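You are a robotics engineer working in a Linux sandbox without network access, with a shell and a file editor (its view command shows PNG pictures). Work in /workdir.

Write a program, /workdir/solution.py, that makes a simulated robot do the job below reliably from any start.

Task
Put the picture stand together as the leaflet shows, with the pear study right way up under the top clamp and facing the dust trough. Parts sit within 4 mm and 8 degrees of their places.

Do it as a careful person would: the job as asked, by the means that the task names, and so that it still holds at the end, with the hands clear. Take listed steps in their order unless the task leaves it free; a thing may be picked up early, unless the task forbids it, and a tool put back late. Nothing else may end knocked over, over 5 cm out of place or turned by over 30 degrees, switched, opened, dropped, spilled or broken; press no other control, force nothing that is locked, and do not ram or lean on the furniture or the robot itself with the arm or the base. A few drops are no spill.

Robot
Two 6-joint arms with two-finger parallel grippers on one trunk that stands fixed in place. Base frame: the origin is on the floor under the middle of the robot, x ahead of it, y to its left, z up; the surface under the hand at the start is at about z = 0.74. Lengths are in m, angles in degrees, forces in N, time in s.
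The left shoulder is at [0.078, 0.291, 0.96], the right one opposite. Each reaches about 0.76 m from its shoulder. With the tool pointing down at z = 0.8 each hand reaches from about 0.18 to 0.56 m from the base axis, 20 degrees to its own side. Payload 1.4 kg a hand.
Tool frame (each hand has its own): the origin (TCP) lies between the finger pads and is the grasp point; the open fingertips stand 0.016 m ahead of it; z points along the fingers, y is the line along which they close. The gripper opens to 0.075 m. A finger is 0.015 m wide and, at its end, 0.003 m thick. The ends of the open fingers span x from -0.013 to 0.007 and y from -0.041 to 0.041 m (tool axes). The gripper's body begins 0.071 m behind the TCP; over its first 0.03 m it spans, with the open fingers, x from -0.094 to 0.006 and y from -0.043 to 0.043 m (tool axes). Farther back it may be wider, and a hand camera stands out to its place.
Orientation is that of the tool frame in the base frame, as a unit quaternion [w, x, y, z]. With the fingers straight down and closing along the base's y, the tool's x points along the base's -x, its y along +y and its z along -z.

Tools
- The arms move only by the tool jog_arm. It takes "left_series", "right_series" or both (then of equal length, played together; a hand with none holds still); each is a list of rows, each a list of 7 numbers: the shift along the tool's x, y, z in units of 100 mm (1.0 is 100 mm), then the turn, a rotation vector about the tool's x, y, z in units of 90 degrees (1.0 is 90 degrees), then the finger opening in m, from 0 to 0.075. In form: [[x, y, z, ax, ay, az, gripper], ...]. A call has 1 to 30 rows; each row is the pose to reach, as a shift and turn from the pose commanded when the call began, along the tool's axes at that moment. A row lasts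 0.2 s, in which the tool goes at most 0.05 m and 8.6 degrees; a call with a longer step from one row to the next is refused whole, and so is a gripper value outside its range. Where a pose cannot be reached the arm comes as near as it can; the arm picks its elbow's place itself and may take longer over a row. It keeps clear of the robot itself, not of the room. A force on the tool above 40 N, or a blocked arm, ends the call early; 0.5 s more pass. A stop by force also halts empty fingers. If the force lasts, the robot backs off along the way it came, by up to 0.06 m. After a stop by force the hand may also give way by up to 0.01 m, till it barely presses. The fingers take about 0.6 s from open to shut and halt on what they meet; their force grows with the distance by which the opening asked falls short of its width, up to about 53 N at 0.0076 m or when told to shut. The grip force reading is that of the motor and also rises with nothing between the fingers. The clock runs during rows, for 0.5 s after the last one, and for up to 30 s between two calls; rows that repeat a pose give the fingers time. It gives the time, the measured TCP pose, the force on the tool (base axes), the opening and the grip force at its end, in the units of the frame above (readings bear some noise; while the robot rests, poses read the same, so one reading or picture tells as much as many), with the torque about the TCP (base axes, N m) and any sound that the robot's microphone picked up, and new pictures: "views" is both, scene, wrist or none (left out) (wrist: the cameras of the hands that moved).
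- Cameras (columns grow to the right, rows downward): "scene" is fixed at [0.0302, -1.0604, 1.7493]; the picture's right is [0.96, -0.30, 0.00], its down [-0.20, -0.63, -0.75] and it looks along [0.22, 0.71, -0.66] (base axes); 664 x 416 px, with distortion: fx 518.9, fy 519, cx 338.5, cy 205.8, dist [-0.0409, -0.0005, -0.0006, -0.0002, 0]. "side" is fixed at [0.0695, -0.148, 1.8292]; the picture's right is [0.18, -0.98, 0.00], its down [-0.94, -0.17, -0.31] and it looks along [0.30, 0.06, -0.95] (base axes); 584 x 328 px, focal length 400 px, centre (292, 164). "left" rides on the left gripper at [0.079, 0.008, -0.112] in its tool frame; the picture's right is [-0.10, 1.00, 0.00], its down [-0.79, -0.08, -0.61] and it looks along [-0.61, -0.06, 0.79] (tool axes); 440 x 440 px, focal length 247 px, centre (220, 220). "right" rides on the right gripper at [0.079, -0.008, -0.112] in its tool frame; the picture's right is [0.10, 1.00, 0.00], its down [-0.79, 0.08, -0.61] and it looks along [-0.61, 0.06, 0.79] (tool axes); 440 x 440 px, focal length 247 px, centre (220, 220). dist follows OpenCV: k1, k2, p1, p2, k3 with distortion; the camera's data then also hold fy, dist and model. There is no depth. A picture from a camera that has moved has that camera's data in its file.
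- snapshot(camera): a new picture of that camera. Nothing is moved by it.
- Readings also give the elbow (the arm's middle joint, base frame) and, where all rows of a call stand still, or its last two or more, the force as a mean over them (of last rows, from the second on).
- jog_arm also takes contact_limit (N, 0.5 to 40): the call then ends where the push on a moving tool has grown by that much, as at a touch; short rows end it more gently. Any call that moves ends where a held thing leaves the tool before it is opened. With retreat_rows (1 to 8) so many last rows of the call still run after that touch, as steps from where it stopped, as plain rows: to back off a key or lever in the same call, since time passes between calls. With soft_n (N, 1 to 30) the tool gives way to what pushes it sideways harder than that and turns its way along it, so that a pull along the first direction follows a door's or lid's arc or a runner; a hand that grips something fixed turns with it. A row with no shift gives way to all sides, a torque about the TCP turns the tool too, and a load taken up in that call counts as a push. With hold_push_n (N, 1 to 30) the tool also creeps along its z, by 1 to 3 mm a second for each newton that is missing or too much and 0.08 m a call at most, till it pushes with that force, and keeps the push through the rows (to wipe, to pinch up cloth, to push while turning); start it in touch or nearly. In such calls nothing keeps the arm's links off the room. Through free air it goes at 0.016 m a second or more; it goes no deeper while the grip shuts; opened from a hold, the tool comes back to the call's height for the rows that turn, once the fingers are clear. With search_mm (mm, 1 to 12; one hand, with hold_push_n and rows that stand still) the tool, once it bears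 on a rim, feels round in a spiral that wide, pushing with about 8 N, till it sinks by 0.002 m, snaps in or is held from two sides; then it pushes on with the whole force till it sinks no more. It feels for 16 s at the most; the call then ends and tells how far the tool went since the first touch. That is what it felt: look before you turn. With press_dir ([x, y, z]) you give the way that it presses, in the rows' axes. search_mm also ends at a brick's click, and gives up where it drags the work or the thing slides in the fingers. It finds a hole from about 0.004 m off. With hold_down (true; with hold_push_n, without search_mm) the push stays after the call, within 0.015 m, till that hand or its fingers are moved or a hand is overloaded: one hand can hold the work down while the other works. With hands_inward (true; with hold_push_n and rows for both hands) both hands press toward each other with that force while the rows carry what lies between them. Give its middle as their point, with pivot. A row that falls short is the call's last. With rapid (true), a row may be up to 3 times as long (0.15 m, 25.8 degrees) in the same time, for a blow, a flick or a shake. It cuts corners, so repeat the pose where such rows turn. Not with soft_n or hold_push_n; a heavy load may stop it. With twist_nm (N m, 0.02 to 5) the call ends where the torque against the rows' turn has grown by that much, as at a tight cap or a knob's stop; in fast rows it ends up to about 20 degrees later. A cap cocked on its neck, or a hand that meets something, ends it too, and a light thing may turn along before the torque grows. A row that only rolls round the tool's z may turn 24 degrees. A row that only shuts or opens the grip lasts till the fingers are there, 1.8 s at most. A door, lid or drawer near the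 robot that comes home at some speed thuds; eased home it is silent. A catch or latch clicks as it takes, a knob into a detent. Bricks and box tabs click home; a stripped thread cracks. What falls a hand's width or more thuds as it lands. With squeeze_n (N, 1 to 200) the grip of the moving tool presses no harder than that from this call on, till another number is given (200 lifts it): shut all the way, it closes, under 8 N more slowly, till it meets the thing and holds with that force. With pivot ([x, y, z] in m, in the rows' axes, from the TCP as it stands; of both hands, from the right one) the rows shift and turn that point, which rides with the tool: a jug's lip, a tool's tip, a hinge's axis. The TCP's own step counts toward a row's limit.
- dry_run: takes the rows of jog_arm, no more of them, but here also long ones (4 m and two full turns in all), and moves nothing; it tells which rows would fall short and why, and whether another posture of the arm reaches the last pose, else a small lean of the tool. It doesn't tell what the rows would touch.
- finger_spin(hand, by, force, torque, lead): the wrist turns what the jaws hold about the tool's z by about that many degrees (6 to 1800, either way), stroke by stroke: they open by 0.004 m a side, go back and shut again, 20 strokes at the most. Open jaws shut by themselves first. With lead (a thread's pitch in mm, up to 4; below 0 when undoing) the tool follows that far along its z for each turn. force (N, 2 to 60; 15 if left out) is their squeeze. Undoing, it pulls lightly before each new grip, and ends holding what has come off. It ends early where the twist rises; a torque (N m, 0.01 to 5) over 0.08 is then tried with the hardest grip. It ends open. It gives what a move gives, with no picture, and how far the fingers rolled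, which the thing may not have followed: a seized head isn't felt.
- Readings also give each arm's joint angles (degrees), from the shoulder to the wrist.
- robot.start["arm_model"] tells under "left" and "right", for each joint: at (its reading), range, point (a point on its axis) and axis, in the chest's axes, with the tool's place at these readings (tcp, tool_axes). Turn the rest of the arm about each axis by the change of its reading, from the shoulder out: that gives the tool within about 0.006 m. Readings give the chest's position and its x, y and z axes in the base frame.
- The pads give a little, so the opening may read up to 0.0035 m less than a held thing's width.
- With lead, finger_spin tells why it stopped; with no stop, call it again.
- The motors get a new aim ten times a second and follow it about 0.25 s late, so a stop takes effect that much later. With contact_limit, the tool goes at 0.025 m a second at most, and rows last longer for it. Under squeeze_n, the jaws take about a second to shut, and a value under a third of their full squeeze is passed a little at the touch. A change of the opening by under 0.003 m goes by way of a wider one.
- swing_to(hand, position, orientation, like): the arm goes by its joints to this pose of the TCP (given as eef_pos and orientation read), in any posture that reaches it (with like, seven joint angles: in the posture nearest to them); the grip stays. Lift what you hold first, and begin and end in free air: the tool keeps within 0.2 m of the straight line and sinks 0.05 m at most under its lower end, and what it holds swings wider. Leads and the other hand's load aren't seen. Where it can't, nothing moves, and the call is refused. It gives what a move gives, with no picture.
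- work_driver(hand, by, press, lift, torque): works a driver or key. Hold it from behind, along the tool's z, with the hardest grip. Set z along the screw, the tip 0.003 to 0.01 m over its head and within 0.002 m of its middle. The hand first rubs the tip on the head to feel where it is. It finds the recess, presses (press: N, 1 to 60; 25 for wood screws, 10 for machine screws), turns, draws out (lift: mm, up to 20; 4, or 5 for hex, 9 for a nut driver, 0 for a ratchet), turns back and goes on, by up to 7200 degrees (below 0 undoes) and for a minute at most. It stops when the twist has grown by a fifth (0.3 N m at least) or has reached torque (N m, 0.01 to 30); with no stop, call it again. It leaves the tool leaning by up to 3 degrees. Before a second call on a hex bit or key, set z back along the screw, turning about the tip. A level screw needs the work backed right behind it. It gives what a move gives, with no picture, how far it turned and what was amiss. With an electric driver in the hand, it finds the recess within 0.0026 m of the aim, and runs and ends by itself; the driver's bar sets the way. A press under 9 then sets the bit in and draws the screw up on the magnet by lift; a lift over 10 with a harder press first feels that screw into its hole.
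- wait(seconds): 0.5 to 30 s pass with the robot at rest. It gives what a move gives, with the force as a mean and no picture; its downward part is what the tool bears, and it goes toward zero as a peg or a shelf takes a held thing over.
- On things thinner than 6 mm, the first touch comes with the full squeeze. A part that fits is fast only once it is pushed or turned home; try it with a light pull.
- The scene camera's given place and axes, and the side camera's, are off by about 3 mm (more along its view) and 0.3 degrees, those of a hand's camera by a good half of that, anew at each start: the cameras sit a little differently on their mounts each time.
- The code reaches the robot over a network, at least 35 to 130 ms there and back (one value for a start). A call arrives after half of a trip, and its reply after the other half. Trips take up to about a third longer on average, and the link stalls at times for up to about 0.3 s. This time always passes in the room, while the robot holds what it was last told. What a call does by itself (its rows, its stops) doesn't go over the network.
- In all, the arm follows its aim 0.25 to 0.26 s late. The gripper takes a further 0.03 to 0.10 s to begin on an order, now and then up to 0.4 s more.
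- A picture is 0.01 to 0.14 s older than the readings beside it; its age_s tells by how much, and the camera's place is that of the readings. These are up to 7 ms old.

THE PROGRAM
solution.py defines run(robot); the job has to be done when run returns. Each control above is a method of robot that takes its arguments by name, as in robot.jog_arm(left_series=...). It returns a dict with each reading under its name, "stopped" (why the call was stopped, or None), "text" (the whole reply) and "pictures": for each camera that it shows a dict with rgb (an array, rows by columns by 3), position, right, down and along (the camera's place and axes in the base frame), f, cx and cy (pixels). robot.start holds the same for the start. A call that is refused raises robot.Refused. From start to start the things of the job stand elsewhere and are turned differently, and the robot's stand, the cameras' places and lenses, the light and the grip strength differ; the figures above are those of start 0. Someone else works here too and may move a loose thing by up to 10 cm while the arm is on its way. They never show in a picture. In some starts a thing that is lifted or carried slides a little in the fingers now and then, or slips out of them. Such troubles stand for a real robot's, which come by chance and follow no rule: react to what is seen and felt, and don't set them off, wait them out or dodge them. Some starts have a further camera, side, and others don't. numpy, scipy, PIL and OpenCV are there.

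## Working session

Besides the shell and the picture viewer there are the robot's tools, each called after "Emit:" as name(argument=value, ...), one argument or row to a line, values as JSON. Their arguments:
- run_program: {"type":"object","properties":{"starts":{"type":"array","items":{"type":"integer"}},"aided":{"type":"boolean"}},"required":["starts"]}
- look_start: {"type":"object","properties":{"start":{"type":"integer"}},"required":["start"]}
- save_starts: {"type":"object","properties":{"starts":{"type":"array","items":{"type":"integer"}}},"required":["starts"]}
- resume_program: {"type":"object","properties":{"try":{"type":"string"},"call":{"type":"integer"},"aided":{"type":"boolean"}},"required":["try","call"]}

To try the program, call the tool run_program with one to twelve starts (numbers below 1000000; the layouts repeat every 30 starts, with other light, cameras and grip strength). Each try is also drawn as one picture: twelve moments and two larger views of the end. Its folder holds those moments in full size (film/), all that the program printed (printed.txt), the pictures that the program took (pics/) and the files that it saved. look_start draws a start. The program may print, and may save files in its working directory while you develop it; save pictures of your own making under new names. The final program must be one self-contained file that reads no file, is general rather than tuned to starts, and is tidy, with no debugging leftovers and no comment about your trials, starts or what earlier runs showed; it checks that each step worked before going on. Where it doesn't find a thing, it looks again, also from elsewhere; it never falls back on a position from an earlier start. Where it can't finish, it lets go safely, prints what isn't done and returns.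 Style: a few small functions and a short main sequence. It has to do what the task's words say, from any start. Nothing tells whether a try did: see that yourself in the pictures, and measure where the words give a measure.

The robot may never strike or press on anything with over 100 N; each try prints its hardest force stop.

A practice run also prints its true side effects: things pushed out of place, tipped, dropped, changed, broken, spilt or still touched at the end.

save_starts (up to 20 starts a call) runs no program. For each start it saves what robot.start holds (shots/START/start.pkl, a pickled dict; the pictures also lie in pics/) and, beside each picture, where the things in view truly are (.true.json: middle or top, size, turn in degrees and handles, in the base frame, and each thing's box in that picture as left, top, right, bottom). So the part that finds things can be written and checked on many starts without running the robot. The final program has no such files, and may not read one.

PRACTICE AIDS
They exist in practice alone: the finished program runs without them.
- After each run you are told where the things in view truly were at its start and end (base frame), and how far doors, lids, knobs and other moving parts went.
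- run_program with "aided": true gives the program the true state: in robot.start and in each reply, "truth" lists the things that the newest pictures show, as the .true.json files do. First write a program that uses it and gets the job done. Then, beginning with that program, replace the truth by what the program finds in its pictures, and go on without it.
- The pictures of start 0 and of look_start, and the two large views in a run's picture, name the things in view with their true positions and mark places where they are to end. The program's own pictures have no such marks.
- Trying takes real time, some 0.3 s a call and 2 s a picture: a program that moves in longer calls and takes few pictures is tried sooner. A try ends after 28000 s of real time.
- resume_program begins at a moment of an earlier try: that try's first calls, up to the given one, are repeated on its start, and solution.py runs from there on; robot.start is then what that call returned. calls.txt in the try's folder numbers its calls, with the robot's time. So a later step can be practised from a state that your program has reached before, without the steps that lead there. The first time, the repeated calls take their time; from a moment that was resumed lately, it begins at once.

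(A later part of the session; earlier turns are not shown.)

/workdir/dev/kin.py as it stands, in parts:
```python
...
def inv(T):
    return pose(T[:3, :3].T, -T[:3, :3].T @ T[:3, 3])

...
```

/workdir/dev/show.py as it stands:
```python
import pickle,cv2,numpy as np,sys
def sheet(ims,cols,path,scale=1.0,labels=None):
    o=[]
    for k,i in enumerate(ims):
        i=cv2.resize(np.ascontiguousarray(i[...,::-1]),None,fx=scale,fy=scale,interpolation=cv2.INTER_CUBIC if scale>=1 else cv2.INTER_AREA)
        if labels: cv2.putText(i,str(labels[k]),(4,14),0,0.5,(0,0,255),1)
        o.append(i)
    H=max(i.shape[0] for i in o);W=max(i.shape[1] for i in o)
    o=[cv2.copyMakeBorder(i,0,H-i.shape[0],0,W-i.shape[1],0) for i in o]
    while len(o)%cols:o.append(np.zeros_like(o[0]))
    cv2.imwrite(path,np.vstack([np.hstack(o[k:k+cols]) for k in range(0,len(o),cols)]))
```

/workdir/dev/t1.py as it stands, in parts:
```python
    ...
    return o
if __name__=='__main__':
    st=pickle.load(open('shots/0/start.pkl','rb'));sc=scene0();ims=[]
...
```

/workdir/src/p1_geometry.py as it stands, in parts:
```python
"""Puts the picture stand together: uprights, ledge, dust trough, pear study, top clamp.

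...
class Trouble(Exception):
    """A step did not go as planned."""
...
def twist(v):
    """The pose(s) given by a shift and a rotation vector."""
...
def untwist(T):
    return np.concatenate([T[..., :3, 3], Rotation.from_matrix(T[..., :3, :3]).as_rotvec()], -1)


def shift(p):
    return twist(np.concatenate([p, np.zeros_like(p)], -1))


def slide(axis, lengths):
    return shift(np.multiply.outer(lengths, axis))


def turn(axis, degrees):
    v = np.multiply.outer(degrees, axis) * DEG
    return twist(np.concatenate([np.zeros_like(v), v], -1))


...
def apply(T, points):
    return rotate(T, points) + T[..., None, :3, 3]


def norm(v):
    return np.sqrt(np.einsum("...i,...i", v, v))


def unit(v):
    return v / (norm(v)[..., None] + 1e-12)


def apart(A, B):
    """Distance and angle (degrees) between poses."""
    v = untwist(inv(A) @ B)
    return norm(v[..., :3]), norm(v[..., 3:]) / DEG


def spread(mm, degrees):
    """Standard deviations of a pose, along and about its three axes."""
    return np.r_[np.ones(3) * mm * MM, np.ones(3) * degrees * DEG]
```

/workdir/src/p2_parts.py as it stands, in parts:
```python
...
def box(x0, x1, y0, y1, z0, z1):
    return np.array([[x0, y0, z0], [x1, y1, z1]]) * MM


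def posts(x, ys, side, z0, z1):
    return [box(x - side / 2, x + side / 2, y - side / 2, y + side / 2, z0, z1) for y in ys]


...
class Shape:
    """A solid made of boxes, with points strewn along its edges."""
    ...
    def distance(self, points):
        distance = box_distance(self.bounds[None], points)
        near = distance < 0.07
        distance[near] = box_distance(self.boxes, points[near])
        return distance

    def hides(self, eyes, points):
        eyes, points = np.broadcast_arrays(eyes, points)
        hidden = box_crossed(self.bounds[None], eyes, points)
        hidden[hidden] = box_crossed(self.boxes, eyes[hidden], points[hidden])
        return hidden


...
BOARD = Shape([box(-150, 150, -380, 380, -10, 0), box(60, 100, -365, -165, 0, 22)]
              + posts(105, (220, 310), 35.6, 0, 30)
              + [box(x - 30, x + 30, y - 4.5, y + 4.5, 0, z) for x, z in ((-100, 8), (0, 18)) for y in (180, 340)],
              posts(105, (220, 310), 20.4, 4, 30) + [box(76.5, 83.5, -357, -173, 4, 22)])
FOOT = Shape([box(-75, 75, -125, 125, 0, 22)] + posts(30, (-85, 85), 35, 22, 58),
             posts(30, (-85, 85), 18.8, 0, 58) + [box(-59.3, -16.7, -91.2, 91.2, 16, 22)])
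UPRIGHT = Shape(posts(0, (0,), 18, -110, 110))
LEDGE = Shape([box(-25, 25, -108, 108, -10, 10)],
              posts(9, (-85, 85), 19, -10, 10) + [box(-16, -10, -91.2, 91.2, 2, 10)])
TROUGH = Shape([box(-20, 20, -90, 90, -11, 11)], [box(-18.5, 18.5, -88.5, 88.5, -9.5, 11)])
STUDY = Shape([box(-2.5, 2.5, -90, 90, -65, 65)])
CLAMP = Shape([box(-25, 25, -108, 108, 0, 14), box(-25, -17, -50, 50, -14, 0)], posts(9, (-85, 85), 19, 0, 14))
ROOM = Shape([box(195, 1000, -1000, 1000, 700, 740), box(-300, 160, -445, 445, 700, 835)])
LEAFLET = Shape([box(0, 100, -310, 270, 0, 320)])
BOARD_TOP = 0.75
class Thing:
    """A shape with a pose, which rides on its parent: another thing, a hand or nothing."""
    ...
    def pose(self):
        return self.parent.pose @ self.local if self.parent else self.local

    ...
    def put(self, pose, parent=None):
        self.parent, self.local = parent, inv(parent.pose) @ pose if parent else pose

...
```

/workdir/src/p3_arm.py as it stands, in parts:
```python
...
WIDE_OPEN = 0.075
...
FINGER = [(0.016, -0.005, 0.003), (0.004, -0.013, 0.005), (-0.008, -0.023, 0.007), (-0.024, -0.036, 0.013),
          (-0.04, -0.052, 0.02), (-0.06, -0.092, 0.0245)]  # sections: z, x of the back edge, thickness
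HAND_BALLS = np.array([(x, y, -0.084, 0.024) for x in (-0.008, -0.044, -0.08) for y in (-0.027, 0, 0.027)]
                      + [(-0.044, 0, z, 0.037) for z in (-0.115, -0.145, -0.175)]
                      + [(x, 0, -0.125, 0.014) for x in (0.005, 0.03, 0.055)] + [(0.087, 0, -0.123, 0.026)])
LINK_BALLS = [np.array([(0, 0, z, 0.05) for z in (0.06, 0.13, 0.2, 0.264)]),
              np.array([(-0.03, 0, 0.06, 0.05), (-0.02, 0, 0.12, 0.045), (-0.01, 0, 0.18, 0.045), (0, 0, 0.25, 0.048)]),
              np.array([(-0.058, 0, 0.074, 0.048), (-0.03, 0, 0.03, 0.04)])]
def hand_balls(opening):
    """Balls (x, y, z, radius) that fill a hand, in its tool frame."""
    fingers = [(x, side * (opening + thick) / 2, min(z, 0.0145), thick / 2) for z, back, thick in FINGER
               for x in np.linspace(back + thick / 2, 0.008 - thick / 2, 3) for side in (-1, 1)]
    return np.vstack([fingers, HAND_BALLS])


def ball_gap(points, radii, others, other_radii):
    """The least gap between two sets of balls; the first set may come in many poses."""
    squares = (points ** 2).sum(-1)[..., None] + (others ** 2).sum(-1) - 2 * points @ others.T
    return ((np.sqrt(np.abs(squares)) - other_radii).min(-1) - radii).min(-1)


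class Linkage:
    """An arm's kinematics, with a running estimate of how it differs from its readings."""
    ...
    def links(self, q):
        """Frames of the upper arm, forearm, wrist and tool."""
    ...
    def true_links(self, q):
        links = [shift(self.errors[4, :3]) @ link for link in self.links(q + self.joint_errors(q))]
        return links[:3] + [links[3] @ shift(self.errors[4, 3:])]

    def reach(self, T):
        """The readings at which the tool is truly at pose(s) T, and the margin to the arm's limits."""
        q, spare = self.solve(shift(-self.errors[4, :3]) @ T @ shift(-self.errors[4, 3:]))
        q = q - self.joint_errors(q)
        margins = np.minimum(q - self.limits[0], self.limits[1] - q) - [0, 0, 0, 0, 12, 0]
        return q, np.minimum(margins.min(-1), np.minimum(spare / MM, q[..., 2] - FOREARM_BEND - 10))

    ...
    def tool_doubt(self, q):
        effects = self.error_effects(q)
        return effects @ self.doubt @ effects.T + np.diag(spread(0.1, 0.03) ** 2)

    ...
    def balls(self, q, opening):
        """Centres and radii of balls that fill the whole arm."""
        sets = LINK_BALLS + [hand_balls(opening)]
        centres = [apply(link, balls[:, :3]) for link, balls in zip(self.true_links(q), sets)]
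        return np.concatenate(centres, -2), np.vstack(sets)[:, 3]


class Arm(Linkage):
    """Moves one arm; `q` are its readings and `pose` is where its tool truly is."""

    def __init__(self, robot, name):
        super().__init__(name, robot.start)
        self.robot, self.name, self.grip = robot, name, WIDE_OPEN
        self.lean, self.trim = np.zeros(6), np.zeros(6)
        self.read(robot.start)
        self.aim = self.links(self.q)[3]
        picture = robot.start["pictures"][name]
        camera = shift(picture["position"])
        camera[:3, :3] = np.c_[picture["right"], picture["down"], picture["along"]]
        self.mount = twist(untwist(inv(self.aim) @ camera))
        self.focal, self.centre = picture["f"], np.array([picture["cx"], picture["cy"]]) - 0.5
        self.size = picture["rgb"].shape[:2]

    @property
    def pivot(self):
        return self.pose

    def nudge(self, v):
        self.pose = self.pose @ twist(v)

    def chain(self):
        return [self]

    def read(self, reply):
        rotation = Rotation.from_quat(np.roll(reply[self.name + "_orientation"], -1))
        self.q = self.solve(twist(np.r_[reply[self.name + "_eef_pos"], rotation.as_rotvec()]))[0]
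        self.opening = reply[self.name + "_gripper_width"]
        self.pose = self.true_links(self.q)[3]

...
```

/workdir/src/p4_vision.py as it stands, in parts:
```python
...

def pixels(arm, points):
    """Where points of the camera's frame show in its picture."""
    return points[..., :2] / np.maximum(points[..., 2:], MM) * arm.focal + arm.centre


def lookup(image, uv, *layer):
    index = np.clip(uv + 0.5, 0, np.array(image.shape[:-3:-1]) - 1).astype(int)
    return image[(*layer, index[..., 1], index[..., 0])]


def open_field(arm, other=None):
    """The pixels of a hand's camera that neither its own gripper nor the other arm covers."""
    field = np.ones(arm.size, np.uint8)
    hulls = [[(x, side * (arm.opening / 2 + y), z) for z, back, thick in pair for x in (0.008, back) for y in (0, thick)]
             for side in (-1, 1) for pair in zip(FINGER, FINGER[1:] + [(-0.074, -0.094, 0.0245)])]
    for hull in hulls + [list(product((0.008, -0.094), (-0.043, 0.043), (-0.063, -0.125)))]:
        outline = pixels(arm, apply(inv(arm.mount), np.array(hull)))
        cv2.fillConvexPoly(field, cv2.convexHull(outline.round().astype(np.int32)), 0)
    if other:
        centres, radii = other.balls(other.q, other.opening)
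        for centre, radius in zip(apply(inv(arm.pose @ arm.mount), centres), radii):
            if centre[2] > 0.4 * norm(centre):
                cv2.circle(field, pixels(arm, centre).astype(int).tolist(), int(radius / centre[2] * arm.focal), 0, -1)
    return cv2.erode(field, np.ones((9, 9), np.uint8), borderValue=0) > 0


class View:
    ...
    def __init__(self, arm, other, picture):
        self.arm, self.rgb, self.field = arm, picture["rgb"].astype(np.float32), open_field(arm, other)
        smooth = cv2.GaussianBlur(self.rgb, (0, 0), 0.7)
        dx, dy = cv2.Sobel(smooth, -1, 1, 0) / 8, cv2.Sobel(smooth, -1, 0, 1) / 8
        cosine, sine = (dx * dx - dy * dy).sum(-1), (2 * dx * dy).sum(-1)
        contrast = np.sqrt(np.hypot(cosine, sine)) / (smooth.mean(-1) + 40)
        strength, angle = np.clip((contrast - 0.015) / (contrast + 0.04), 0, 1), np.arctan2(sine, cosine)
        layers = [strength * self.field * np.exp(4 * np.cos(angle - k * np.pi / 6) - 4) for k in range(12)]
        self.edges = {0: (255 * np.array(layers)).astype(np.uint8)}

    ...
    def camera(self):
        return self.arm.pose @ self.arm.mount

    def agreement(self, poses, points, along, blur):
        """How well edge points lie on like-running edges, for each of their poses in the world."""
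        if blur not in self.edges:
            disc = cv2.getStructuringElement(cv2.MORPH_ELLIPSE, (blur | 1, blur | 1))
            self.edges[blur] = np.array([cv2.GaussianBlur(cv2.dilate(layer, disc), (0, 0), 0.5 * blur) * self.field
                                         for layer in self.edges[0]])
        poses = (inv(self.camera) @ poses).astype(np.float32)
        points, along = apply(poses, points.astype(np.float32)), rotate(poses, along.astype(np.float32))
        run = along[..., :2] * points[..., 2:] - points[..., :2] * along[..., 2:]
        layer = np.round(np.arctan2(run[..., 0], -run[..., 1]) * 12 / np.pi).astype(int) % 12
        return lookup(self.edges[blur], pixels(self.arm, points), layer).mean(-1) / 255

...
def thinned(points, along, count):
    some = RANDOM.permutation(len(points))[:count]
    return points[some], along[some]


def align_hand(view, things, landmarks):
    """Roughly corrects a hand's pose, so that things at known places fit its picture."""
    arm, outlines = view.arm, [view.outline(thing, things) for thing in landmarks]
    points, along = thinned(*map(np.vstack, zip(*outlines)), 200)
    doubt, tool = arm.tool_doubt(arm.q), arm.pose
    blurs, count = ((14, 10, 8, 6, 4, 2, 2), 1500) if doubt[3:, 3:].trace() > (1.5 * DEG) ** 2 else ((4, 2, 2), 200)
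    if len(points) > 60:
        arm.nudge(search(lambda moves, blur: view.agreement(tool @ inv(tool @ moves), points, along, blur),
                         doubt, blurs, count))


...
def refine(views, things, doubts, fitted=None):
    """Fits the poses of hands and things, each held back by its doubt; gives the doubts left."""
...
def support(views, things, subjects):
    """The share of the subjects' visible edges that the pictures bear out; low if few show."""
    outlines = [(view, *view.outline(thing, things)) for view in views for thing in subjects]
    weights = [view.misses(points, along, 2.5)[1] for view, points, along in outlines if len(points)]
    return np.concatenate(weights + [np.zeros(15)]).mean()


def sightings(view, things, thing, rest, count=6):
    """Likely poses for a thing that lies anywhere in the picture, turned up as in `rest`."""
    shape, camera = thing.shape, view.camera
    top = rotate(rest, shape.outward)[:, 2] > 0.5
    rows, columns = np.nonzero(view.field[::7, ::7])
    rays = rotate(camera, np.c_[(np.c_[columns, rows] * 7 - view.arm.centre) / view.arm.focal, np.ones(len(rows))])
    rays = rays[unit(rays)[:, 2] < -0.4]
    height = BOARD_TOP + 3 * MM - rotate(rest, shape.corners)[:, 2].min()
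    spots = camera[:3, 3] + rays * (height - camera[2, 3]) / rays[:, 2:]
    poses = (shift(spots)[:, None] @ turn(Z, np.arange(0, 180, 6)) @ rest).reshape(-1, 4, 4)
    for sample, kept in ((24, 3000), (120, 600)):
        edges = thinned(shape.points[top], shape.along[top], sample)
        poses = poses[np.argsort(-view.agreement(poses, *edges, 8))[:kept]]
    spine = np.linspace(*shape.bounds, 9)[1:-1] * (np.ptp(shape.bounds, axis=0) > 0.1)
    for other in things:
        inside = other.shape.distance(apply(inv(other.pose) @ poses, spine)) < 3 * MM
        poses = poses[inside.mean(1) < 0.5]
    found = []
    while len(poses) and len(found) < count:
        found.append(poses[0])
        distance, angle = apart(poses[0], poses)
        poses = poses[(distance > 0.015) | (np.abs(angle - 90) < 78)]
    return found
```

```bash
cd /workdir && ./py - <<'E'
import re
s=open('src/p3_arm.py').read()
s=s.replace('''    fingers = [(x, side * (opening + thick) / 2, min(z, 0.0145), thick / 2) for z, back, thick in FINGER
               for x in np.linspace(back + thick / 2, 0.008 - thick / 2, 3) for side in (-1, 1)]
    return np.vstack([fingers, HAND_BALLS])
''','''    fingers = [(x, side * thick / 2, min(z, 0.0145), thick / 2) for z, back, thick in FINGER
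               for x in np.linspace(back + thick / 2, 0.008 - thick / 2, 3) for side in (-1, 1)]
    outward = np.vstack([np.sign(fingers) * [0, 0.5, 0, 0], 0 * HAND_BALLS])
    return np.vstack([fingers, HAND_BALLS]) + np.multiply.outer(opening, outward)
''')
s=s.replace('''        sets = LINK_BALLS + [hand_balls(opening)]
        centres = [apply(link, balls[:, :3]) for link, balls in zip(self.true_links(q), sets)]
        return np.concatenate(centres, -2), np.vstack(sets)[:, 3]
''','''        sets = zip(self.true_links(q), LINK_BALLS + [hand_balls(opening)])
        centres = [apply(link, balls[..., :3]) for link, balls in sets]
        return np.concatenate(centres, -2), np.vstack(LINK_BALLS + [hand_balls(0)])[:, 3]
''')
a=s.index('class Arm(Linkage):');b=s.index('    def read(self, reply):')
s=s[:a]+'''class Eye:
    """A camera; `pose` is that of the frame which carries it."""

    def __init__(self, name, picture, carrier=None):
        camera = shift(picture["position"])
        camera[:3, :3] = Rotation.from_matrix(np.c_[picture["right"], picture["down"], picture["along"]]).as_matrix()
        self.name, self.pose = name, camera if carrier is None else carrier
        self.mount, self.size = inv(self.pose) @ camera, picture["rgb"].shape[:2]
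        self.focal, self.centre = picture["f"], np.array([picture["cx"], picture["cy"]]) - 0.5

    @property
    def camera(self):
        return self.pose @ self.mount

    @property
    def pivot(self):
        return self.pose

    def nudge(self, v):
        self.pose = self.pose @ twist(v)

    def chain(self):
        return [self]

    def pose_doubt(self):
        return np.diag(spread(4, 0.4) ** 2)

    def pixels(self, points):
        """Where points of the camera's frame show in its picture."""
        return points[..., :2] / np.maximum(points[..., 2:], MM) * self.focal + self.centre

    def field(self):
        return np.ones(self.size, np.uint8)


class Arm(Linkage, Eye):
    """Moves one arm; `q` are its readings and `pose` is where its tool truly is."""

    def __init__(self, robot, name):
        Linkage.__init__(self, name, robot.start)
        self.robot, self.name, self.grip = robot, name, WIDE_OPEN
        self.lean, self.trim = np.zeros(6), np.zeros(6)
        self.read(robot.start)
        self.aim = self.pose
        Eye.__init__(self, name, robot.start["pictures"][name], self.pose)

    def pose_doubt(self):
        return self.tool_doubt(self.q)

    def field(self):
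        """The pixels of the hand's camera that its own gripper leaves free."""
        field, sections = super().field(), zip(FINGER, FINGER[1:] + [(-0.074, -0.094, 0.0245)])
        hulls = [[(x, side * (self.opening / 2 + y), z) for z, back, thick in pair for x in (0.008, back) for y in (0, thick)]
                 for pair in sections for side in (-1, 1)]
        for hull in hulls + [list(product((0.008, -0.094), (-0.043, 0.043), (-0.063, -0.125)))]:
            outline = self.pixels(apply(inv(self.mount), np.array(hull)))
            cv2.fillConvexPoly(field, cv2.convexHull(outline.round().astype(np.int32)), 0)
        return field

'''+s[b:]
open('src/p3_arm.py','w').write(s)

s=open('src/p4_vision.py').read()
a=s.index('def pixels(');b=s.index('def lookup(');s=s[:a]+s[b:]
a=s.index('def open_field(');b=s.index('        smooth = cv2.GaussianBlur(self.rgb')
s=s[:a]+'''def open_field(eye, arms):
    """The pixels of a camera that no arm covers."""
    field = eye.field()
    for centres, radii in (arm.balls(arm.q, arm.opening) for arm in arms if arm is not eye):
        for centre, radius in zip(apply(inv(eye.camera), centres), radii):
            if centre[2] > 0.4 * norm(centre):
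                cv2.circle(field, eye.pixels(centre).astype(int).tolist(), int(radius / centre[2] * eye.focal), 0, -1)
    return cv2.erode(field, np.ones((9, 9), np.uint8), borderValue=0) > 0


class View:
    """A picture from a camera, taken where it is now."""

    def __init__(self, eye, arms, picture):
        self.eye, self.rgb, self.field = eye, picture["rgb"].astype(np.float32), open_field(eye, arms)
        if "dist" in picture:
            lens = np.c_[np.eye(3, 2) * eye.focal, np.r_[eye.centre, 1]]
            self.rgb = cv2.undistort(self.rgb, lens, np.array(picture["dist"], float))
'''+s[b:]
s=s.replace('''    @property
    def camera(self):
        return self.arm.pose @ self.arm.mount

''','')
s=s.replace('pixels(self.arm, ','self.eye.pixels(').replace('self.camera','self.eye.camera').replace('view.camera','view.eye.camera').replace('self.arm.','self.eye.').replace('view.arm','view.eye')
s=s.replace('def align_hand','def align_eye').replace("corrects a hand's pose","corrects a camera's pose").replace('arm, outlines = view.eye','eye, outlines = view.eye').replace('doubt, tool = arm.tool_doubt(arm.q), arm.pose','doubt, tool = eye.pose_doubt(), eye.pose').replace('        arm.nudge(search','        eye.nudge(search')
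open('src/p4_vision.py','w').write(s)
E
cat > dev/lib.py <<'E'
import sys,pickle,json,glob,time,os;sys.path.insert(0,'/workdir/dev')
from show import sheet
for f in sorted(glob.glob('/workdir/src/p*.py')):exec(compile(open(f).read(),f,'exec'))
np.set_printoptions(precision=2,suppress=True,linewidth=200)
class R: pass
def shot(s):
    r=R();r.start=pickle.load(open(f'/workdir/shots/{s}/start.pkl','rb'));r.truth={t['name']:t for t in json.load(open(f'/workdir/shots/{s}/pics/000_side.true.json'))['things']};return r
def log(*a):print(*a)
def overlay(view,things,scale=2,shown=None):
    im=cv2.resize(view.rgb.clip(0,255).astype(np.uint8),None,fx=scale,fy=scale,interpolation=cv2.INTER_CUBIC)
    for t in shown or things:
        P,_=view.outline(t,things)
        for u in view.eye.pixels(apply(inv(view.eye.camera),P)):
            cv2.circle(im,(((u+.5)*scale-.5)*16).round().astype(int).tolist(),12,(255,0,0) if t.held else (0,255,0),-1,cv2.LINE_AA,4)
    return im
E
cat > dev/t9.py <<'E'
exec(open('dev/lib.py').read())
for s in range(30):
    r=shot(s);A=[Arm(r,h) for h in('left','right')];o=[]
    t=time.time();e=Eye('scene',r.start['pictures']['scene']);v=View(e,A,r.start['pictures']['scene'])
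    board=Thing('board',BOARD,None,(440,-150,750));foot=Thing('foot',FOOT,board,(20,0,0));th=[board,foot,Thing('u',UPRIGHT,board,(105,220,114)),Thing('u',UPRIGHT,board,(105,310,114)),Thing('s',STUDY,board,(80,-265,69))]
    P=np.vstack([apply(inv(board.pose)@x.pose,x.shape.points[x.shape.outward[:,2]>0]) for x in th[:2]]);D=np.vstack([x.shape.along[x.shape.outward[:,2]>0] for x in th[:2]])
    poses=twist(RANDOM.uniform([.3,-.45,.75,0,0,-.4],[.6,.25,.75,0,0,.4],(30000,6)))
    for n,k in((50,2000),(400,300)):poses=poses[np.argsort(-v.agreement(poses,*thinned(P,D,n),4))[:k]]
    res=[]
    for k in range(5):
        if not len(poses):break
        board.put(poses[0]);poses=poses[apart(poses[0],poses)[0]>.02]
        for _ in range(2):refine([v],th,{board:np.diag(spread((10,10,.01),(.001,.001,2))**2)})
        res.append((support([v],th,th),board.pose))
    res.sort(key=lambda x:-x[0]);o+=[np.array([x[0] for x in res[:5]]),((res[0][1][:2,3]-r.truth['picture stand work board']['centre'][:2])*1000).round(),untwist(res[0][1])[3:]/DEG,round(time.time()-t,1)]
    print(s,*o)
E
./py dev/t9.py
```

```text
0 [0.79 0.52 0.48 0.45 0.33] [-3. -6.] [-0.   -0.   -0.04] 0.8
1 [0.8  0.47 0.43 0.35 0.34] [-0. -7.] [ 0.   -0.    0.13] 0.7
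2 [0.78 0.42 0.41 0.39 0.39] [-5.  0.] [ 0.   -0.    0.27] 0.7
3 [0.77 0.39 0.32 0.31 0.27] [2. 1.] [ 0.   -0.    0.11] 0.7
4 [0.77 0.66 0.49 0.43 0.39] [ 0. -5.] [-0.  -0.   0.1] 0.7
5 [0.79 0.79 0.48 0.41 0.33] [ 0. -1.] [-0.   -0.    0.04] 0.7
6 [0.65 0.47 0.46 0.43 0.39] [4. 2.] [ 0.   -0.    0.48] 0.7
7 [0.77 0.5  0.45 0.37 0.33] [-2.  1.] [ 0.   -0.    0.28] 0.7
8 [0.73 0.47 0.38 0.27 0.26] [-4.  1.] [-0.    0.   -0.25] 0.7
9 [0.68 0.57 0.53 0.46 0.42] [ 6. -8.] [-0.    0.    0.21] 0.7
10 [0.74 0.74 0.5  0.36 0.35] [-2.  3.] [0.   0.   0.05] 0.7
11 [0.76 0.47 0.38 0.37 0.36] [ 2. -1.] [-0.   -0.    0.02] 0.7
12 [0.78 0.69 0.27 0.26 0.26] [ 4. -2.] [ 0.   -0.   -0.04] 0.5
13 [0.79 0.44 0.4  0.32 0.31] [-2.  3.] [-0.   -0.    0.07] 0.7
14 [0.51 0.49 0.41 0.4  0.29] [3. 2.] [ 0.    0.   -0.37] 0.7
15 [0.68 0.65 0.48 0.46 0.41] [13.  7.] [-0.   -0.   -0.96] 0.5
16 [0.79 0.52 0.43 0.39 0.39] [-3. -4.] [-0.    0.    0.02] 0.7
17 [0.77 0.38 0.26 0.25 0.23] [-5.  0.] [ 0.   -0.    0.09] 0.6
18 [0.74 0.52 0.5  0.48 0.45] [ 7. -5.] [-0.  -0.  -0.2] 0.7
19 [0.77 0.65 0.47 0.43 0.39] [ 3. -5.] [-0.   -0.    0.03] 0.7
20 [0.78 0.51 0.5  0.48 0.41] [-2. -5.] [-0.   -0.    0.35] 0.7
21 [0.52 0.49 0.4  0.4  0.35] [ 1. 13.] [-0.    0.   -0.05] 0.7
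22 [0.67 0.66 0.41 0.41 0.3 ] [  5. -18.] [-0.  -0.   0.1] 0.7
23 [0.3  0.21 0.2  0.2  0.19] [120. -87.] [ -0.    0.  -10.7] 0.6
24 [0.69 0.53 0.45 0.41 0.33] [-1. -5.] [-0.   -0.    0.08] 0.7
25 [0.78 0.45 0.44 0.43 0.35] [-0. -5.] [-0.   -0.    0.19] 0.6
26 [0.76 0.76 0.58 0.45 0.39] [5. 6.] [ 0.   -0.   -0.21] 0.7
27 [0.79 0.52 0.49 0.34 0.32] [-5.  1.] [-0.    0.    0.29] 0.6
28 [0.78 0.37 0.35 0.33 0.3 ] [-4. -4.] [-0.    0.    0.06] 0.5
29 [0.76 0.31 0.27 0.24 0.23] [-1. -3.] [-0.   -0.   -0.05] 0.6
```

```bash
cd /workdir && ./py - <<'E'
s=open('src/p2_parts.py').read()
s=s.replace('UPRIGHT = Shape(posts(0, (0,), 18, -110, 110))','UPRIGHT = Shape(posts(0, (0,), 18, -30, 190))')
s=s.replace('''box(-300, 160, -445, 445, 700, 835)])''','''box(-300, 160, -445, 445, 700, 835)]
             + posts(60, (-300, 300), 90, 835, 930) + posts(-60, (0,), 100, 835, 1700))''')
open('src/p2_parts.py','w').write(s)
s=open('src/p3_arm.py').read()
s=s.replace('(0.06, 0.13, 0.2, 0.264)','(0.14, 0.2, 0.264)')
open('src/p3_arm.py','w').write(s)
E
cat > src/p5_plan.py <<'E'
# ---------------------------------------------------------------- the parts and how to hold them

PAD, FINGER_ROOM, STAND_OFF, HOVER = 0.007, 0.018, 0.04, 0.01
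HANDOVER_COST = 4


class Part(Thing):
    """A loose thing, with its seat on the foot and the ways in which a hand can hold it.

    tips: the points that meet the stand first; depth: how far it goes down from there;
    holds: per closing axis, the values of x, y and z at which the pads may lie. All in mm.
    """

    def __init__(self, name, shape, seat, depth, tips, holds, symmetry=1, squeeze=200, slides=0):
        super().__init__(name, shape)
        self.seats = shift(np.array(seat) * MM) @ turn(Z, np.arange(symmetry) * 360 / symmetry)
        self.depth, self.tips, self.squeeze, self.slides = depth * MM, np.array(tips) * MM, squeeze, slides * MM
        squares = {"x": turn(Z, -90), "y": np.eye(4), "z": turn(X, 90)}
        tilts = (turn(Y, np.arange(0, 360, 15))[:, None] @ turn(Z, [0, 180]) @ slide(Z, -PAD)).reshape(-1, 4, 4)
        grasps = np.vstack([shift(np.array(spot) * MM) @ squares[axis] @ tilts
                            for axis, values in holds.items() for spot in product(*values)])
        balls = hand_balls(self.width(grasps) + FINGER_ROOM)
        self.grasps = grasps[(shape.distance(apply(grasps, balls[..., :3])) - balls[..., 3]).min(-1) > 4 * MM]

    def width(self, grasps):
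        return np.ptp(self.shape.bounds, axis=0)[np.abs(grasps[..., :3, 1]).argmax(-1)]

    def lever(self, grasps):
        """How far the pads are from the part's middle, along each of its axes."""
        return (grasps @ slide(Z, PAD))[..., :3, 3] - self.shape.bounds.mean(0)


def stand_parts():
    """The parts in the leaflet's order."""
    along, heights = (-95, -65, -35, 0, 35, 65, 95), ((0,), (0,), (-10, 25, 55, 85, 115, 145, 178))
    uprights = [Part(f"{side} upright", UPRIGHT, (30, y, 34), 54, [(0, 0, -30)], dict(x=heights, y=heights), 4)
                for side, y in (("right", -85), ("left", 85))]
    return uprights + [
        Part("ledge", LEDGE, (21, 0, 68), 166, [(9, -85, -10), (9, 85, -10)], dict(x=((0,), along, (2, 7))), slides=35),
        Part("dust trough", TROUGH, (-38, 0, 27), 6, [(0, -90, -11), (0, 90, -11)],
             dict(x=((0,), (-70, -35, 0, 35, 70), (7,))), 2, squeeze=25),
        Part("pear study", STUDY, (8, 0, 135), 8, [(0, -90, -65), (0, 90, -65)],
             dict(x=((0,), (-70, -35, 0, 35, 70), (-45, 0, 45)))),
        Part("top clamp", CLAMP, (21, 0, 200), 24, [(9, -85, 0), (9, 85, 0)], dict(x=((0,), along, (7, 14))))]


# ---------------------------------------------------------------- planning

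def strain(margin, gap):
    """The cost of coming near the arm's limits or near an obstacle."""
    return np.where((margin > 2) & (gap > MM), 6 / np.abs(margin) + 5 * MM / (np.abs(gap) + 1e-9), np.inf)


class Planner:
    """Knows where the arms and things are, and works out grasps, routes and vantage points."""

    def __init__(self, robot):
        self.arms = [Arm(robot, "left"), Arm(robot, "right")]
        self.board = Thing("work board", BOARD)
        self.foot = Thing("foot", FOOT, self.board, (20, 0, 0))
        self.parts = stand_parts()
        self.scenery = [Thing("room", ROOM, None, (0, 0, 0)), Thing("leaflet", LEAFLET, self.board, (160, 0, -10))]
        self.scenery[1].local = self.scenery[1].local @ turn(Y, 30)
        places = RANDOM.uniform([0.28, -0.1, 0.9], [0.42, 0.1, 1.08], (400, 3))
        self.meetings = twist(np.c_[places, Rotation.random(400, RANDOM).as_rotvec()])

    @property
    def things(self):
        return [self.board, self.foot] + [part for part in self.parts if part.local is not None]

    def other(self, arm):
        return self.arms[arm is self.arms[0]]

    def balls(self, arm, q, opening=None, without=()):
        """Balls that fill an arm and what it holds."""
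        centres, radii = arm.balls(q, arm.opening if opening is None else opening)
        for part in self.parts:
            if part.parent is arm and part not in without:
                grid = np.array(list(product(*(np.linspace(a, b, int((b - a) / 0.026) + 2) for a, b in part.shape.bounds.T))))
                centres = np.concatenate([centres, apply(arm.true_links(q)[3] @ part.local, grid)], -2)
                radii = np.r_[radii, np.zeros(len(grid))]
        return centres, radii

    def clearance(self, arm, q, opening=None, without=(), snug=1):
        """The least gap between an arm and all else; gaps at the fingertips count `snug` times."""
        centres, radii = self.balls(arm, q, opening, without)
        distances = [thing.shape.distance(apply(inv(thing.pose), centres))
                     for thing in self.scenery + self.things if thing not in without and not thing.held]
        gap, other = ((np.min(distances, 0) - radii) * np.where(radii < 4 * MM, snug, 1)).min(-1), self.other(arm)
        if other in without:
            return gap
        return np.minimum(gap, ball_gap(centres, radii, *self.balls(other, other.q, None, without)))

    def rate(self, arm, part, tools, opening, alone=True):
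        """The cost of each column of tool poses, which the arm is to pass through with a part."""
        q, margin = arm.reach(tools)
        margin, gap = margin.min(0), np.zeros(len(opening))
        fit, without = margin > 2, [part] + [self.other(arm)] * alone
        if fit.any():
            gap[fit] = self.clearance(arm, q[:, fit], opening[fit], without, snug=3).min(0)
        return strain(margin, gap)

    def picking_costs(self, arm, part):
        tools = part.pose @ part.grasps
        steps = np.array([tools @ slide(Z, -STAND_OFF), tools, slide(Z, 0.05) @ tools])
        return self.rate(arm, part, steps, part.width(part.grasps) + FINGER_ROOM) + 10 * norm(part.lever(part.grasps))

    def placing_costs(self, arm, part, grasps):
        """Costs by release pose and grasp, and those poses; some parts may slide the last bit."""
        costs, releases = [], []
        for seat, short in product(self.foot.pose @ part.seats, np.arange(0, part.slides + MM, 7 * MM)):
            tools = (slide(Z, np.linspace(short, part.depth + 2 * HOVER, 5)) @ seat)[:, None] @ grasps
            steps = np.vstack([tools, tools[:1] @ slide(Z, -0.025)])
            costs.append(self.rate(arm, part, steps, part.width(grasps) + FINGER_ROOM) + 50 * short)
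            releases.append(slide(Z, short) @ seat)
        return np.array(costs) + 20 * norm(part.lever(grasps)[:, :2]), releases

    def meeting_margins(self, arm, grasps):
        return arm.reach(self.meetings[:, None] @ grasps)[1]

    @staticmethod
    def hand_gaps(part, grasps, grasp):
        """The gaps between hands at each of the grasps and a hand at the one grasp."""
        ones, other = (hand_balls(part.width(g) + FINGER_ROOM) for g in (grasps, grasp))
        return ball_gap(apply(grasps, ones[..., :3]), other[:, 3], apply(grasp, other[:, :3]), other[:, 3])

    def onward_costs(self, arm, part, grasps):
        """What it takes to seat a part from each grasp, by way of the other hand if need be."""
        costs = np.minimum(self.placing_costs(arm, part, grasps)[0].min(0), 4 * HANDOVER_COST)
        theirs = self.placing_costs(self.other(arm), part, part.grasps)[0].min(0) + HANDOVER_COST
        useful = [k for k in np.argsort(theirs)[:25] if theirs[k] < costs.min() + 3]
        mine = self.meeting_margins(arm, grasps) > 8 if useful else None
        for k in useful:
            meet = (mine & (self.meeting_margins(self.other(arm), part.grasps[k]) > 8)).sum(0) > 2
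            apart_enough = self.hand_gaps(part, grasps, part.grasps[k]) > 0.016
            costs = np.where(meet & apart_enough, np.minimum(costs, theirs[k]), costs)
        return costs

    def plan_pick(self, part):
        """The best arm and grasp with which to take a part up."""
        options = []
        for arm in self.arms:
            costs = self.picking_costs(arm, part)
            grasps, costs = part.grasps[costs < np.inf], costs[costs < np.inf]
            if len(grasps):
                costs += self.onward_costs(arm, part, grasps)
                options.append((costs.min(), arm.name, arm, grasps[costs.argmin()]))
        if not options:
            raise Trouble(f"no hand can take the {part.name}")
        log("plan_pick", part.name, [(round(o[0], 1), o[1], describe(o[3])) for o in options])  # DEV
        return min(options)[2:]

    def plan_handover(self, part):
        """Where a held part is to meet the other hand, and that hand's grasp."""
        giver, taker, held = part.parent, self.other(part.parent), inv(part.local)
        gaps = self.hand_gaps(part, part.grasps, held)
        grasps, gaps = part.grasps[gaps > 0.01], gaps[gaps > 0.01]
        q, margin = giver.reach(self.meetings @ held)
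        giving = strain(margin, self.clearance(giver, q, without=[taker]) - 0.02)
        costs = giving[:, None] + self.onward_costs(taker, part, grasps) + 10 * norm(part.lever(grasps))
        rough = costs + strain(self.meeting_margins(taker, grasps), gaps)
        meetings, choices = np.unravel_index(np.argsort(rough, None)[:600], rough.shape)
        tools = self.meetings[meetings] @ grasps[choices]
        costs = costs[meetings, choices] + self.rate(taker, part, np.array([tools, tools @ slide(Z, -STAND_OFF)]),
                                                     part.width(grasps[choices]) + FINGER_ROOM, alone=False)
        if costs.min() == np.inf:
            raise Trouble(f"the hands cannot pass the {part.name}")
        log("plan_handover", part.name, round(costs.min(), 1), describe(grasps[choices[costs.argmin()]]))  # DEV
        return self.meetings[meetings[costs.argmin()]], grasps[choices[costs.argmin()]]

    def route(self, arm, goal):
        """Joint angles along a clear way to the goal, by two waypoints that are bred from random ones."""
        def curves(vias, count):
            t = (1 - np.cos(np.linspace(0, np.pi, count)))[:, None] / 2
            return (1 - t) ** 3 * arm.q + 3 * t * (1 - t) * ((1 - t) * vias[:, :1] + t * vias[:, 1:]) + t ** 3 * goal

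        ends = np.minimum(self.clearance(arm, np.array([arm.q, goal])), 0.03) - 2 * MM
        kept = np.linspace(arm.q, goal, 4)[None, 1:3]
        for generation, width in enumerate((0, 20, 35, 15, 50, 25, 10, 50, 25, 10, 5)):
            vias = np.vstack([kept, kept[RANDOM.integers(len(kept), size=40 * bool(width))]])
            vias[len(kept):] += RANDOM.normal(0, width, vias[len(kept):].shape) * RANDOM.random((len(vias) - len(kept), 2, 1))
            vias = np.clip(vias, arm.limits[0] + [0, 0, 24, 2, 14, 2], arm.limits[1] - [0, 0, 10, 2, 14, 2])
            paths = curves(vias, 36)
            steps = norm(np.diff(apply(arm.links(paths)[3], HAND_BALLS[[6, -1], :3]), axis=1)).max(-1)
            gone, gaps = np.c_[np.zeros(len(vias)), steps.cumsum(1)], self.clearance(arm, paths)
            wanted = np.minimum(np.minimum(ends[0] + 0.12 * gone, ends[1] + 0.12 * (gone[:, -1:] - gone)), 0.028)
            lack = (np.maximum(wanted - gaps, 0) / (np.maximum(wanted, 0) + 4 * MM)).max(1)
            order = np.argsort(5 * lack + gone[:, -1] + 10 * np.maximum(wanted - gaps, 0).mean(1))
            kept, lack = vias[order[:5]], lack[order[0]]
            if lack <= 0.04 * generation:
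                break
        if lack > 0.6:
            raise Trouble(f"the {arm.name} arm finds no clear way")
        span = np.abs(np.diff(curves(kept, 36)[0], axis=0)).max(1).sum()
        return curves(kept, int(span / 5) + 3)[0, 1:]

    def sharpness(self, arm, q, points):
        """How well the hand's camera would place a group of points, as an information matrix."""
        cameras = arm.true_links(q)[3] @ arm.mount
        eyes = cameras[:, None, :3, 3]
        rays, ranges = unit(points - eyes), norm(points - eyes)
        seen = lookup(open_field(arm, []), arm.pixels(apply(inv(cameras), points)))
        for thing in self.things:
            seen &= ~thing.shape.hides(apply(inv(thing.pose), eyes), apply(inv(thing.pose), points))
        centres, radii = self.other(arm).balls(self.other(arm).q, self.other(arm).opening)
        depths = rays @ np.swapaxes(centres - eyes, 1, 2)
        crossed = norm(centres - eyes)[:, None] ** 2 - depths ** 2 < (radii + 4 * MM) ** 2
        seen &= ~(crossed & (depths > 0) & (depths < ranges[..., None] + 0.05)).any(-1)
        weights = seen / np.maximum(ranges, 0.2) ** 2 / len(points)
        return weights.sum(1)[:, None, None] * np.eye(3) - np.einsum("np,npi,npj->nij", weights, rays, rays)

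    def vantage(self, arm, groups, helped=False, sweep=()):
        """Joint angles from which a hand sees groups of points best, clear of the other arm's sweep."""
        count, other = 6000, self.other(arm)
        aims = twist(np.c_[np.vstack(groups).mean(0) + RANDOM.normal(0, 0.03, (count, 3)),
                           Rotation.random(count, RANDOM).as_rotvec()])
        aims = aims[aims[:, 2, 2] < -0.1]
        cameras = aims @ slide(Z, -RANDOM.uniform(0.18, 0.45, len(aims))) @ turn(X, -24)
        q, margin = arm.reach(cameras @ inv(arm.mount))
        q = np.vstack([arm.q, q[margin > 5][:700]])
        gaps = [self.clearance(arm, q)] + [ball_gap(*self.balls(arm, q), *self.balls(other, step)) for step in sweep]
        q = q[np.min(gaps, 0) > 0.04][:300]
        if not len(q):
            raise Trouble(f"the {arm.name} hand finds no place to look from")
        merit = -0.006 * np.abs(q - arm.q).max(1)
        for points, weight in [(points, 1 / len(groups)) for points in groups] + [(edge_points([self.foot]), 0.3)]:
            known = 0.2 * np.eye(3) + helped * self.sharpness(other, other.q[None], points)
            merit += weight * np.linalg.slogdet(known + self.sharpness(arm, q, points))[1]
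        return q[merit.argmax()]


def edge_points(things, near=None):
    """Some points just outside the things' edges: from all over, or those next to a place."""
    points = np.vstack([apply(thing.pose, thing.shape.points + MM * thing.shape.outward) for thing in things])
    if near is not None:
        points = points[np.argsort(norm(points - near))[:60]]
    return RANDOM.permutation(points)[:30]


E
cat >> dev/lib.py <<'E'
def describe(g):
    return 'pad%s z%s x%s'%(((g@slide(Z,PAD))[:3,3]*1000).round().astype(int).tolist(),g[:3,2].round(2).tolist(),g[:3,0].round(2).tolist())
E
cat > dev/t11.py <<'E'
exec(open('dev/lib.py').read())
def setup(s):
    r=shot(s);P=Planner(r);T=r.truth
    P.board.put(shift(np.r_[T['picture stand work board']['centre'][:2],.75]))
    u1,u2,le,tr,st,cl=P.parts
    u1.put(P.board.pose@shift(np.array([105,220,34])*MM));u2.put(P.board.pose@shift(np.array([105,310,34])*MM));st.put(P.board.pose@shift(np.array([80,-265,69])*MM))
    for p,n in((le,'grooved ledge'),(tr,'dust trough'),(cl,'top clamp')):p.put(shift(np.array(T[n]['centre']))@turn(Z,T[n]['yaw']+90))
    for a in P.arms:a.q=np.array([-60.,0,95,80,90,0]);a.pose=a.true_links(a.q)[3]
    return P
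def go(P,a,T):
    q=a.reach(T)[0] if T.ndim==2 else T
    t=time.time()
    try:n=len(P.route(a,q))
    except Trouble as e:n=str(e)
    print('    route',a.name,n,round(time.time()-t,1));at(a,q)
def at(a,T):
    a.q=a.reach(T)[0] if T.ndim==2 else T;a.pose=a.true_links(a.q)[3]
if __name__=='__main__':
  for s in map(int,sys.argv[1:]):
    P=setup(s);print('=====',s,P.board.pose[:2,3])
    for p in P.parts:
      try:
        t=time.time();a,g=P.plan_pick(p);print('    n',len(p.grasps),'t',round(time.time()-t,1))
        at(P.other(a),np.array([-60.,0,95,80,90,0]))
        a.opening=p.width(g)+FINGER_ROOM;go(P,a,p.pose@g@slide(Z,-STAND_OFF));at(a,p.pose@g);p.put(p.pose,a);at(a,slide(Z,.05)@a.pose)
        for k in range(3):
            c,rel=P.placing_costs(a,p,inv(p.local)[None])
            if c.min()<12:break
            t=time.time();M,g=P.plan_handover(p);print('    t',round(time.time()-t,1));go(P,a,M@inv(p.local));b=P.other(a);b.opening=p.width(g)+FINGER_ROOM;go(P,b,M@g@slide(Z,-STAND_OFF));at(b,M@g);p.put(p.pose,b);at(a,a.pose@slide(Z,-STAND_OFF));go(P,a,np.array([-60.,0,95,80,90,0]));a=b
        R_=rel[c.argmin()];seat=(P.foot.pose@p.seats)[0];print('    place',a.name,round(c.min(),1),'short',round(R_[2,3]-seat[2,3],3))
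        H=R_.copy();H[2,3]=seat[2,3]+p.depth+.02;go(P,a,H@inv(p.local))
        tips=apply(p.pose,p.tips);t=time.time();b=P.other(a)
        q=P.vantage(b,[edge_points(th,x) for x in tips for th in([p],[y for y in P.things if y is not p])],True,[a.reach(R_@inv(p.local))[0]]);t=time.time()-t;go(P,b,q)
        print('    vantage',round(t,1),b.camera[:3,3]-tips.mean(0),'own',a.camera[:3,3]-tips.mean(0))
        at(a,R_@inv(p.local)@slide(Z,-.025))
      except Trouble as e:print('   TROUBLE',e)
      p.put((P.foot.pose@p.seats)[0],P.foot);go(P,a,np.array([-60.,0,95,80,90,0]))
E
./py dev/t11.py 29 15 2>&1
```

```text
===== 29 [ 0.41 -0.15]
plan_pick right upright [(np.float64(1.2), 'left', 'pad[0, 0, 115] z[0.97, 0.0, -0.26] x[-0.26, 0.0, -0.97]'), (np.float64(0.7), 'right', 'pad[0, 0, 85] z[0.87, 0.0, -0.5] x[-0.5, 0.0, -0.87]')]
    n 428 t 0.2
    route right 26 0.5
    place right 0.3 short 0.0
    route right 13 0.0
    route left 25 0.2
    vantage 0.1 [-0.02  0.23  0.02] own [-0.14 -0.01  0.11]
    route right 24 0.1
plan_pick left upright [(np.float64(0.6), 'left', 'pad[0, 0, 85] z[0.87, 0.0, -0.5] x[-0.5, 0.0, -0.87]'), (np.float64(0.9), 'right', 'pad[0, 0, 85] z[-0.0, 0.97, -0.26] x[0.0, -0.26, -0.97]')]
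    n 428 t 0.2
    route left 18 0.3
    place left 0.3 short 0.0
    route left 10 0.2
    route right 17 0.0
    vantage 0.1 [-0.22 -0.19  0.09] own [-0.14  0.01  0.11]
    route left 27 0.2
plan_pick ledge [(np.float64(16.3), 'left', 'pad[0, 0, 2] z[0.0, -0.0, -1.0] x[-0.0, 1.0, -0.0]'), (np.float64(6.9), 'right', 'pad[0, 0, 2] z[-0.0, 0.5, -0.87] x[0.0, -0.87, -0.5]')]
    n 420 t 0.4
    route right 14 0.2
plan_handover ledge 6.0 pad[0, 65, 7] z[0.0, -0.97, -0.26] x[-0.0, 0.26, -0.97]
    t 0.4
    route right 8 0.0
    route left 20 0.2
    route right 20 0.1
    place left 4.2 short 0.035
    route left 13 0.2
    route right 15 0.0
    vantage 0.2 [-0.25 -0.07  0.11] own [-0.    0.2  -0.03]
    route left 23 0.0
plan_pick dust trough [(np.float64(16.4), 'right', 'pad[0, 0, 7] z[0.0, -0.26, -0.97] x[-0.0, 0.97, -0.26]')]
    n 168 t 0.1
    route right 19 0.0
plan_handover dust trough 16.8 pad[0, -35, 7] z[-0.0, 1.0, -0.0] x[0.0, -0.0, -1.0]
    t 0.2
    route right 22 1.1
    route left 24 0.5
    route right 25 0.1
plan_handover dust trough 16.8 pad[0, 0, 7] z[0.0, -0.71, -0.71] x[-0.0, 0.71, -0.71]
    t 0.2
    route left 18 0.0
    route right 19 0.1
    route left 28 0.1
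plan_handover dust trough 17.0 pad[0, -35, 7] z[-0.0, 0.87, -0.5] x[0.0, -0.5, -0.87]
    t 0.2
    route right 10 0.0
    route left 18 0.1
    route right 22 0.2
    place left inf short 0.0
    route left 48 0.6
    route right 28 0.1
    vantage 0.1 [-0.26 -0.19  0.23] own [-0.01 -0.18  0.01]
    route left 36 0.3
plan_pick pear study [(np.float64(2.4), 'right', 'pad[0, 0, 45] z[0.0, -0.0, -1.0] x[-0.0, 1.0, -0.0]')]
    n 232 t 0.0
    route right 23 0.1
    place right 1.1 short 0.0
    route right the right arm finds no clear way 4.4
    route left 29 0.5
    vantage 0.2 [-0.15  0.18  0.  ] own [-0.01  0.08  0.23]
    route right 23 0.1
plan_pick top clamp [(np.float64(1.9), 'left', 'pad[0, 0, 14] z[0.0, -0.87, -0.5] x[-0.0, 0.5, -0.87]'), (np.float64(2.4), 'right', 'pad[0, 35, 7] z[-0.0, 0.5, -0.87] x[0.0, -0.87, -0.5]')]
    n 432 t 0.1
    route left 20 0.2
    place left 0.5 short 0.0
    route left 14 0.7
    route right 21 0.0
    vantage 0.1 [-0.13 -0.22  0.06] own [-0.    0.14  0.  ]
    route left 21 0.1
===== 15 [ 0.46 -0.25]
plan_pick right upright [(np.float64(4.7), 'left', 'pad[0, 0, 85] z[0.97, 0.0, -0.26] x[-0.26, 0.0, -0.97]'), (np.float64(0.6), 'right', 'pad[0, 0, 85] z[0.87, 0.0, -0.5] x[-0.5, 0.0, -0.87]')]
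    n 428 t 0.1
    route right 24 0.1
    place right 0.3 short 0.0
    route right 11 0.2
    route left 27 0.1
    vantage 0.1 [-0.01  0.23  0.06] own [-0.14 -0.01  0.11]
    route right 23 0.1
plan_pick left upright [(np.float64(1.0), 'left', 'pad[0, 0, 85] z[0.97, 0.0, -0.26] x[-0.26, 0.0, -0.97]'), (np.float64(0.6), 'right', 'pad[0, 0, 85] z[0.87, 0.0, -0.5] x[-0.5, 0.0, -0.87]')]
    n 428 t 0.2
    route right 27 0.2
    place right 0.2 short 0.0
    route right 13 0.0
    route left 24 0.0
    vantage 0.1 [0.07 0.21 0.09] own [-0.14 -0.01  0.11]
    route right 22 0.1
plan_pick ledge [(np.float64(16.3), 'left', 'pad[0, 0, 2] z[0.0, -0.26, -0.97] x[-0.0, 0.97, -0.26]'), (np.float64(8.5), 'right', 'pad[0, 0, 2] z[-0.0, 0.5, -0.87] x[0.0, -0.87, -0.5]')]
    n 420 t 0.2
    route right 24 0.1
plan_handover ledge 5.3 pad[0, 65, 7] z[0.0, -0.97, -0.26] x[-0.0, 0.26, -0.97]
    t 0.3
    route right 9 0.0
    route left 21 0.4
    route right 20 0.1
    place left 4.2 short 0.035
    route left 16 0.0
    route right 11 0.0
    vantage 0.2 [-0.21 -0.08  0.1 ] own [-0.    0.2  -0.03]
    route left 20 0.0
plan_pick dust trough [(np.float64(16.4), 'right', 'pad[0, 0, 7] z[0.0, -0.26, -0.97] x[-0.0, 0.97, -0.26]')]
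    n 168 t 0.1
    route right 12 0.0
plan_handover dust trough 16.8 pad[0, -35, 7] z[-0.0, 0.97, 0.26] x[0.0, 0.26, -0.97]
    t 0.2
    route right 24 0.5
    route left 22 0.3
    route right 21 0.0
plan_handover dust trough 16.7 pad[0, 0, 7] z[0.0, -0.0, -1.0] x[0.0, -1.0, 0.0]
    t 0.2
    route left 20 0.0
    route right 18 0.0
    route left 31 0.5
plan_handover dust trough 17.1 pad[0, -35, 7] z[-0.0, 1.0, -0.0] x[0.0, -0.0, -1.0]
    t 0.2
    route right 7 0.0
    route left 27 0.3
    route right 20 0.0
    place left inf short 0.0
    route left 41 0.5
    route right 20 0.1
    vantage 0.1 [ 0.09 -0.14  0.24] own [-0.01 -0.15 -0.06]
    route left 46 1.0
plan_pick pear study [(np.float64(17.2), 'right', 'pad[0, 0, 45] z[0.0, -0.5, -0.87] x[0.0, -0.87, 0.5]')]
    n 232 t 0.0
    route right 34 0.3
plan_handover pear study 6.7 pad[0, 35, -45] z[0.0, -1.0, 0.0] x[0.0, 0.0, 1.0]
    t 0.4
    route right 23 0.9
    route left 18 0.2
    route right 27 0.3
plan_handover pear study 2.7 pad[0, 0, 45] z[-0.0, 0.5, -0.87] x[0.0, -0.87, -0.5]
    t 0.2
    route left 2 0.0
    route right 29 0.4
    route left 19 0.2
    place right 1.7 short 0.0
    route right 34 1.7
    route left 25 0.0
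    vantage 0.1 [-0.2   0.15  0.02] own [ 0.01 -0.13  0.17]
    route right 20 0.1
plan_pick top clamp [(np.float64(16.3), 'left', 'pad[0, 0, 7] z[0.0, -0.5, -0.87] x[-0.0, 0.87, -0.5]'), (np.float64(6.4), 'right', 'pad[0, 0, 7] z[-0.0, 0.26, -0.97] x[0.0, -0.97, -0.26]')]
    n 432 t 0.1
    route right 24 0.1
plan_handover top clamp 2.9 pad[0, 65, 7] z[0.0, -0.97, -0.26] x[-0.0, 0.26, -0.97]
    t 0.3
    route right 22 0.0
    route left 25 0.3
    route right 28 0.2
    place left 1.9 short 0.0
    route left 19 0.3
    route right 25 0.0
    vantage 0.1 [-0.31  0.02 -0.03] own [-0.    0.2  -0.04]
    route left 23 0.2
```

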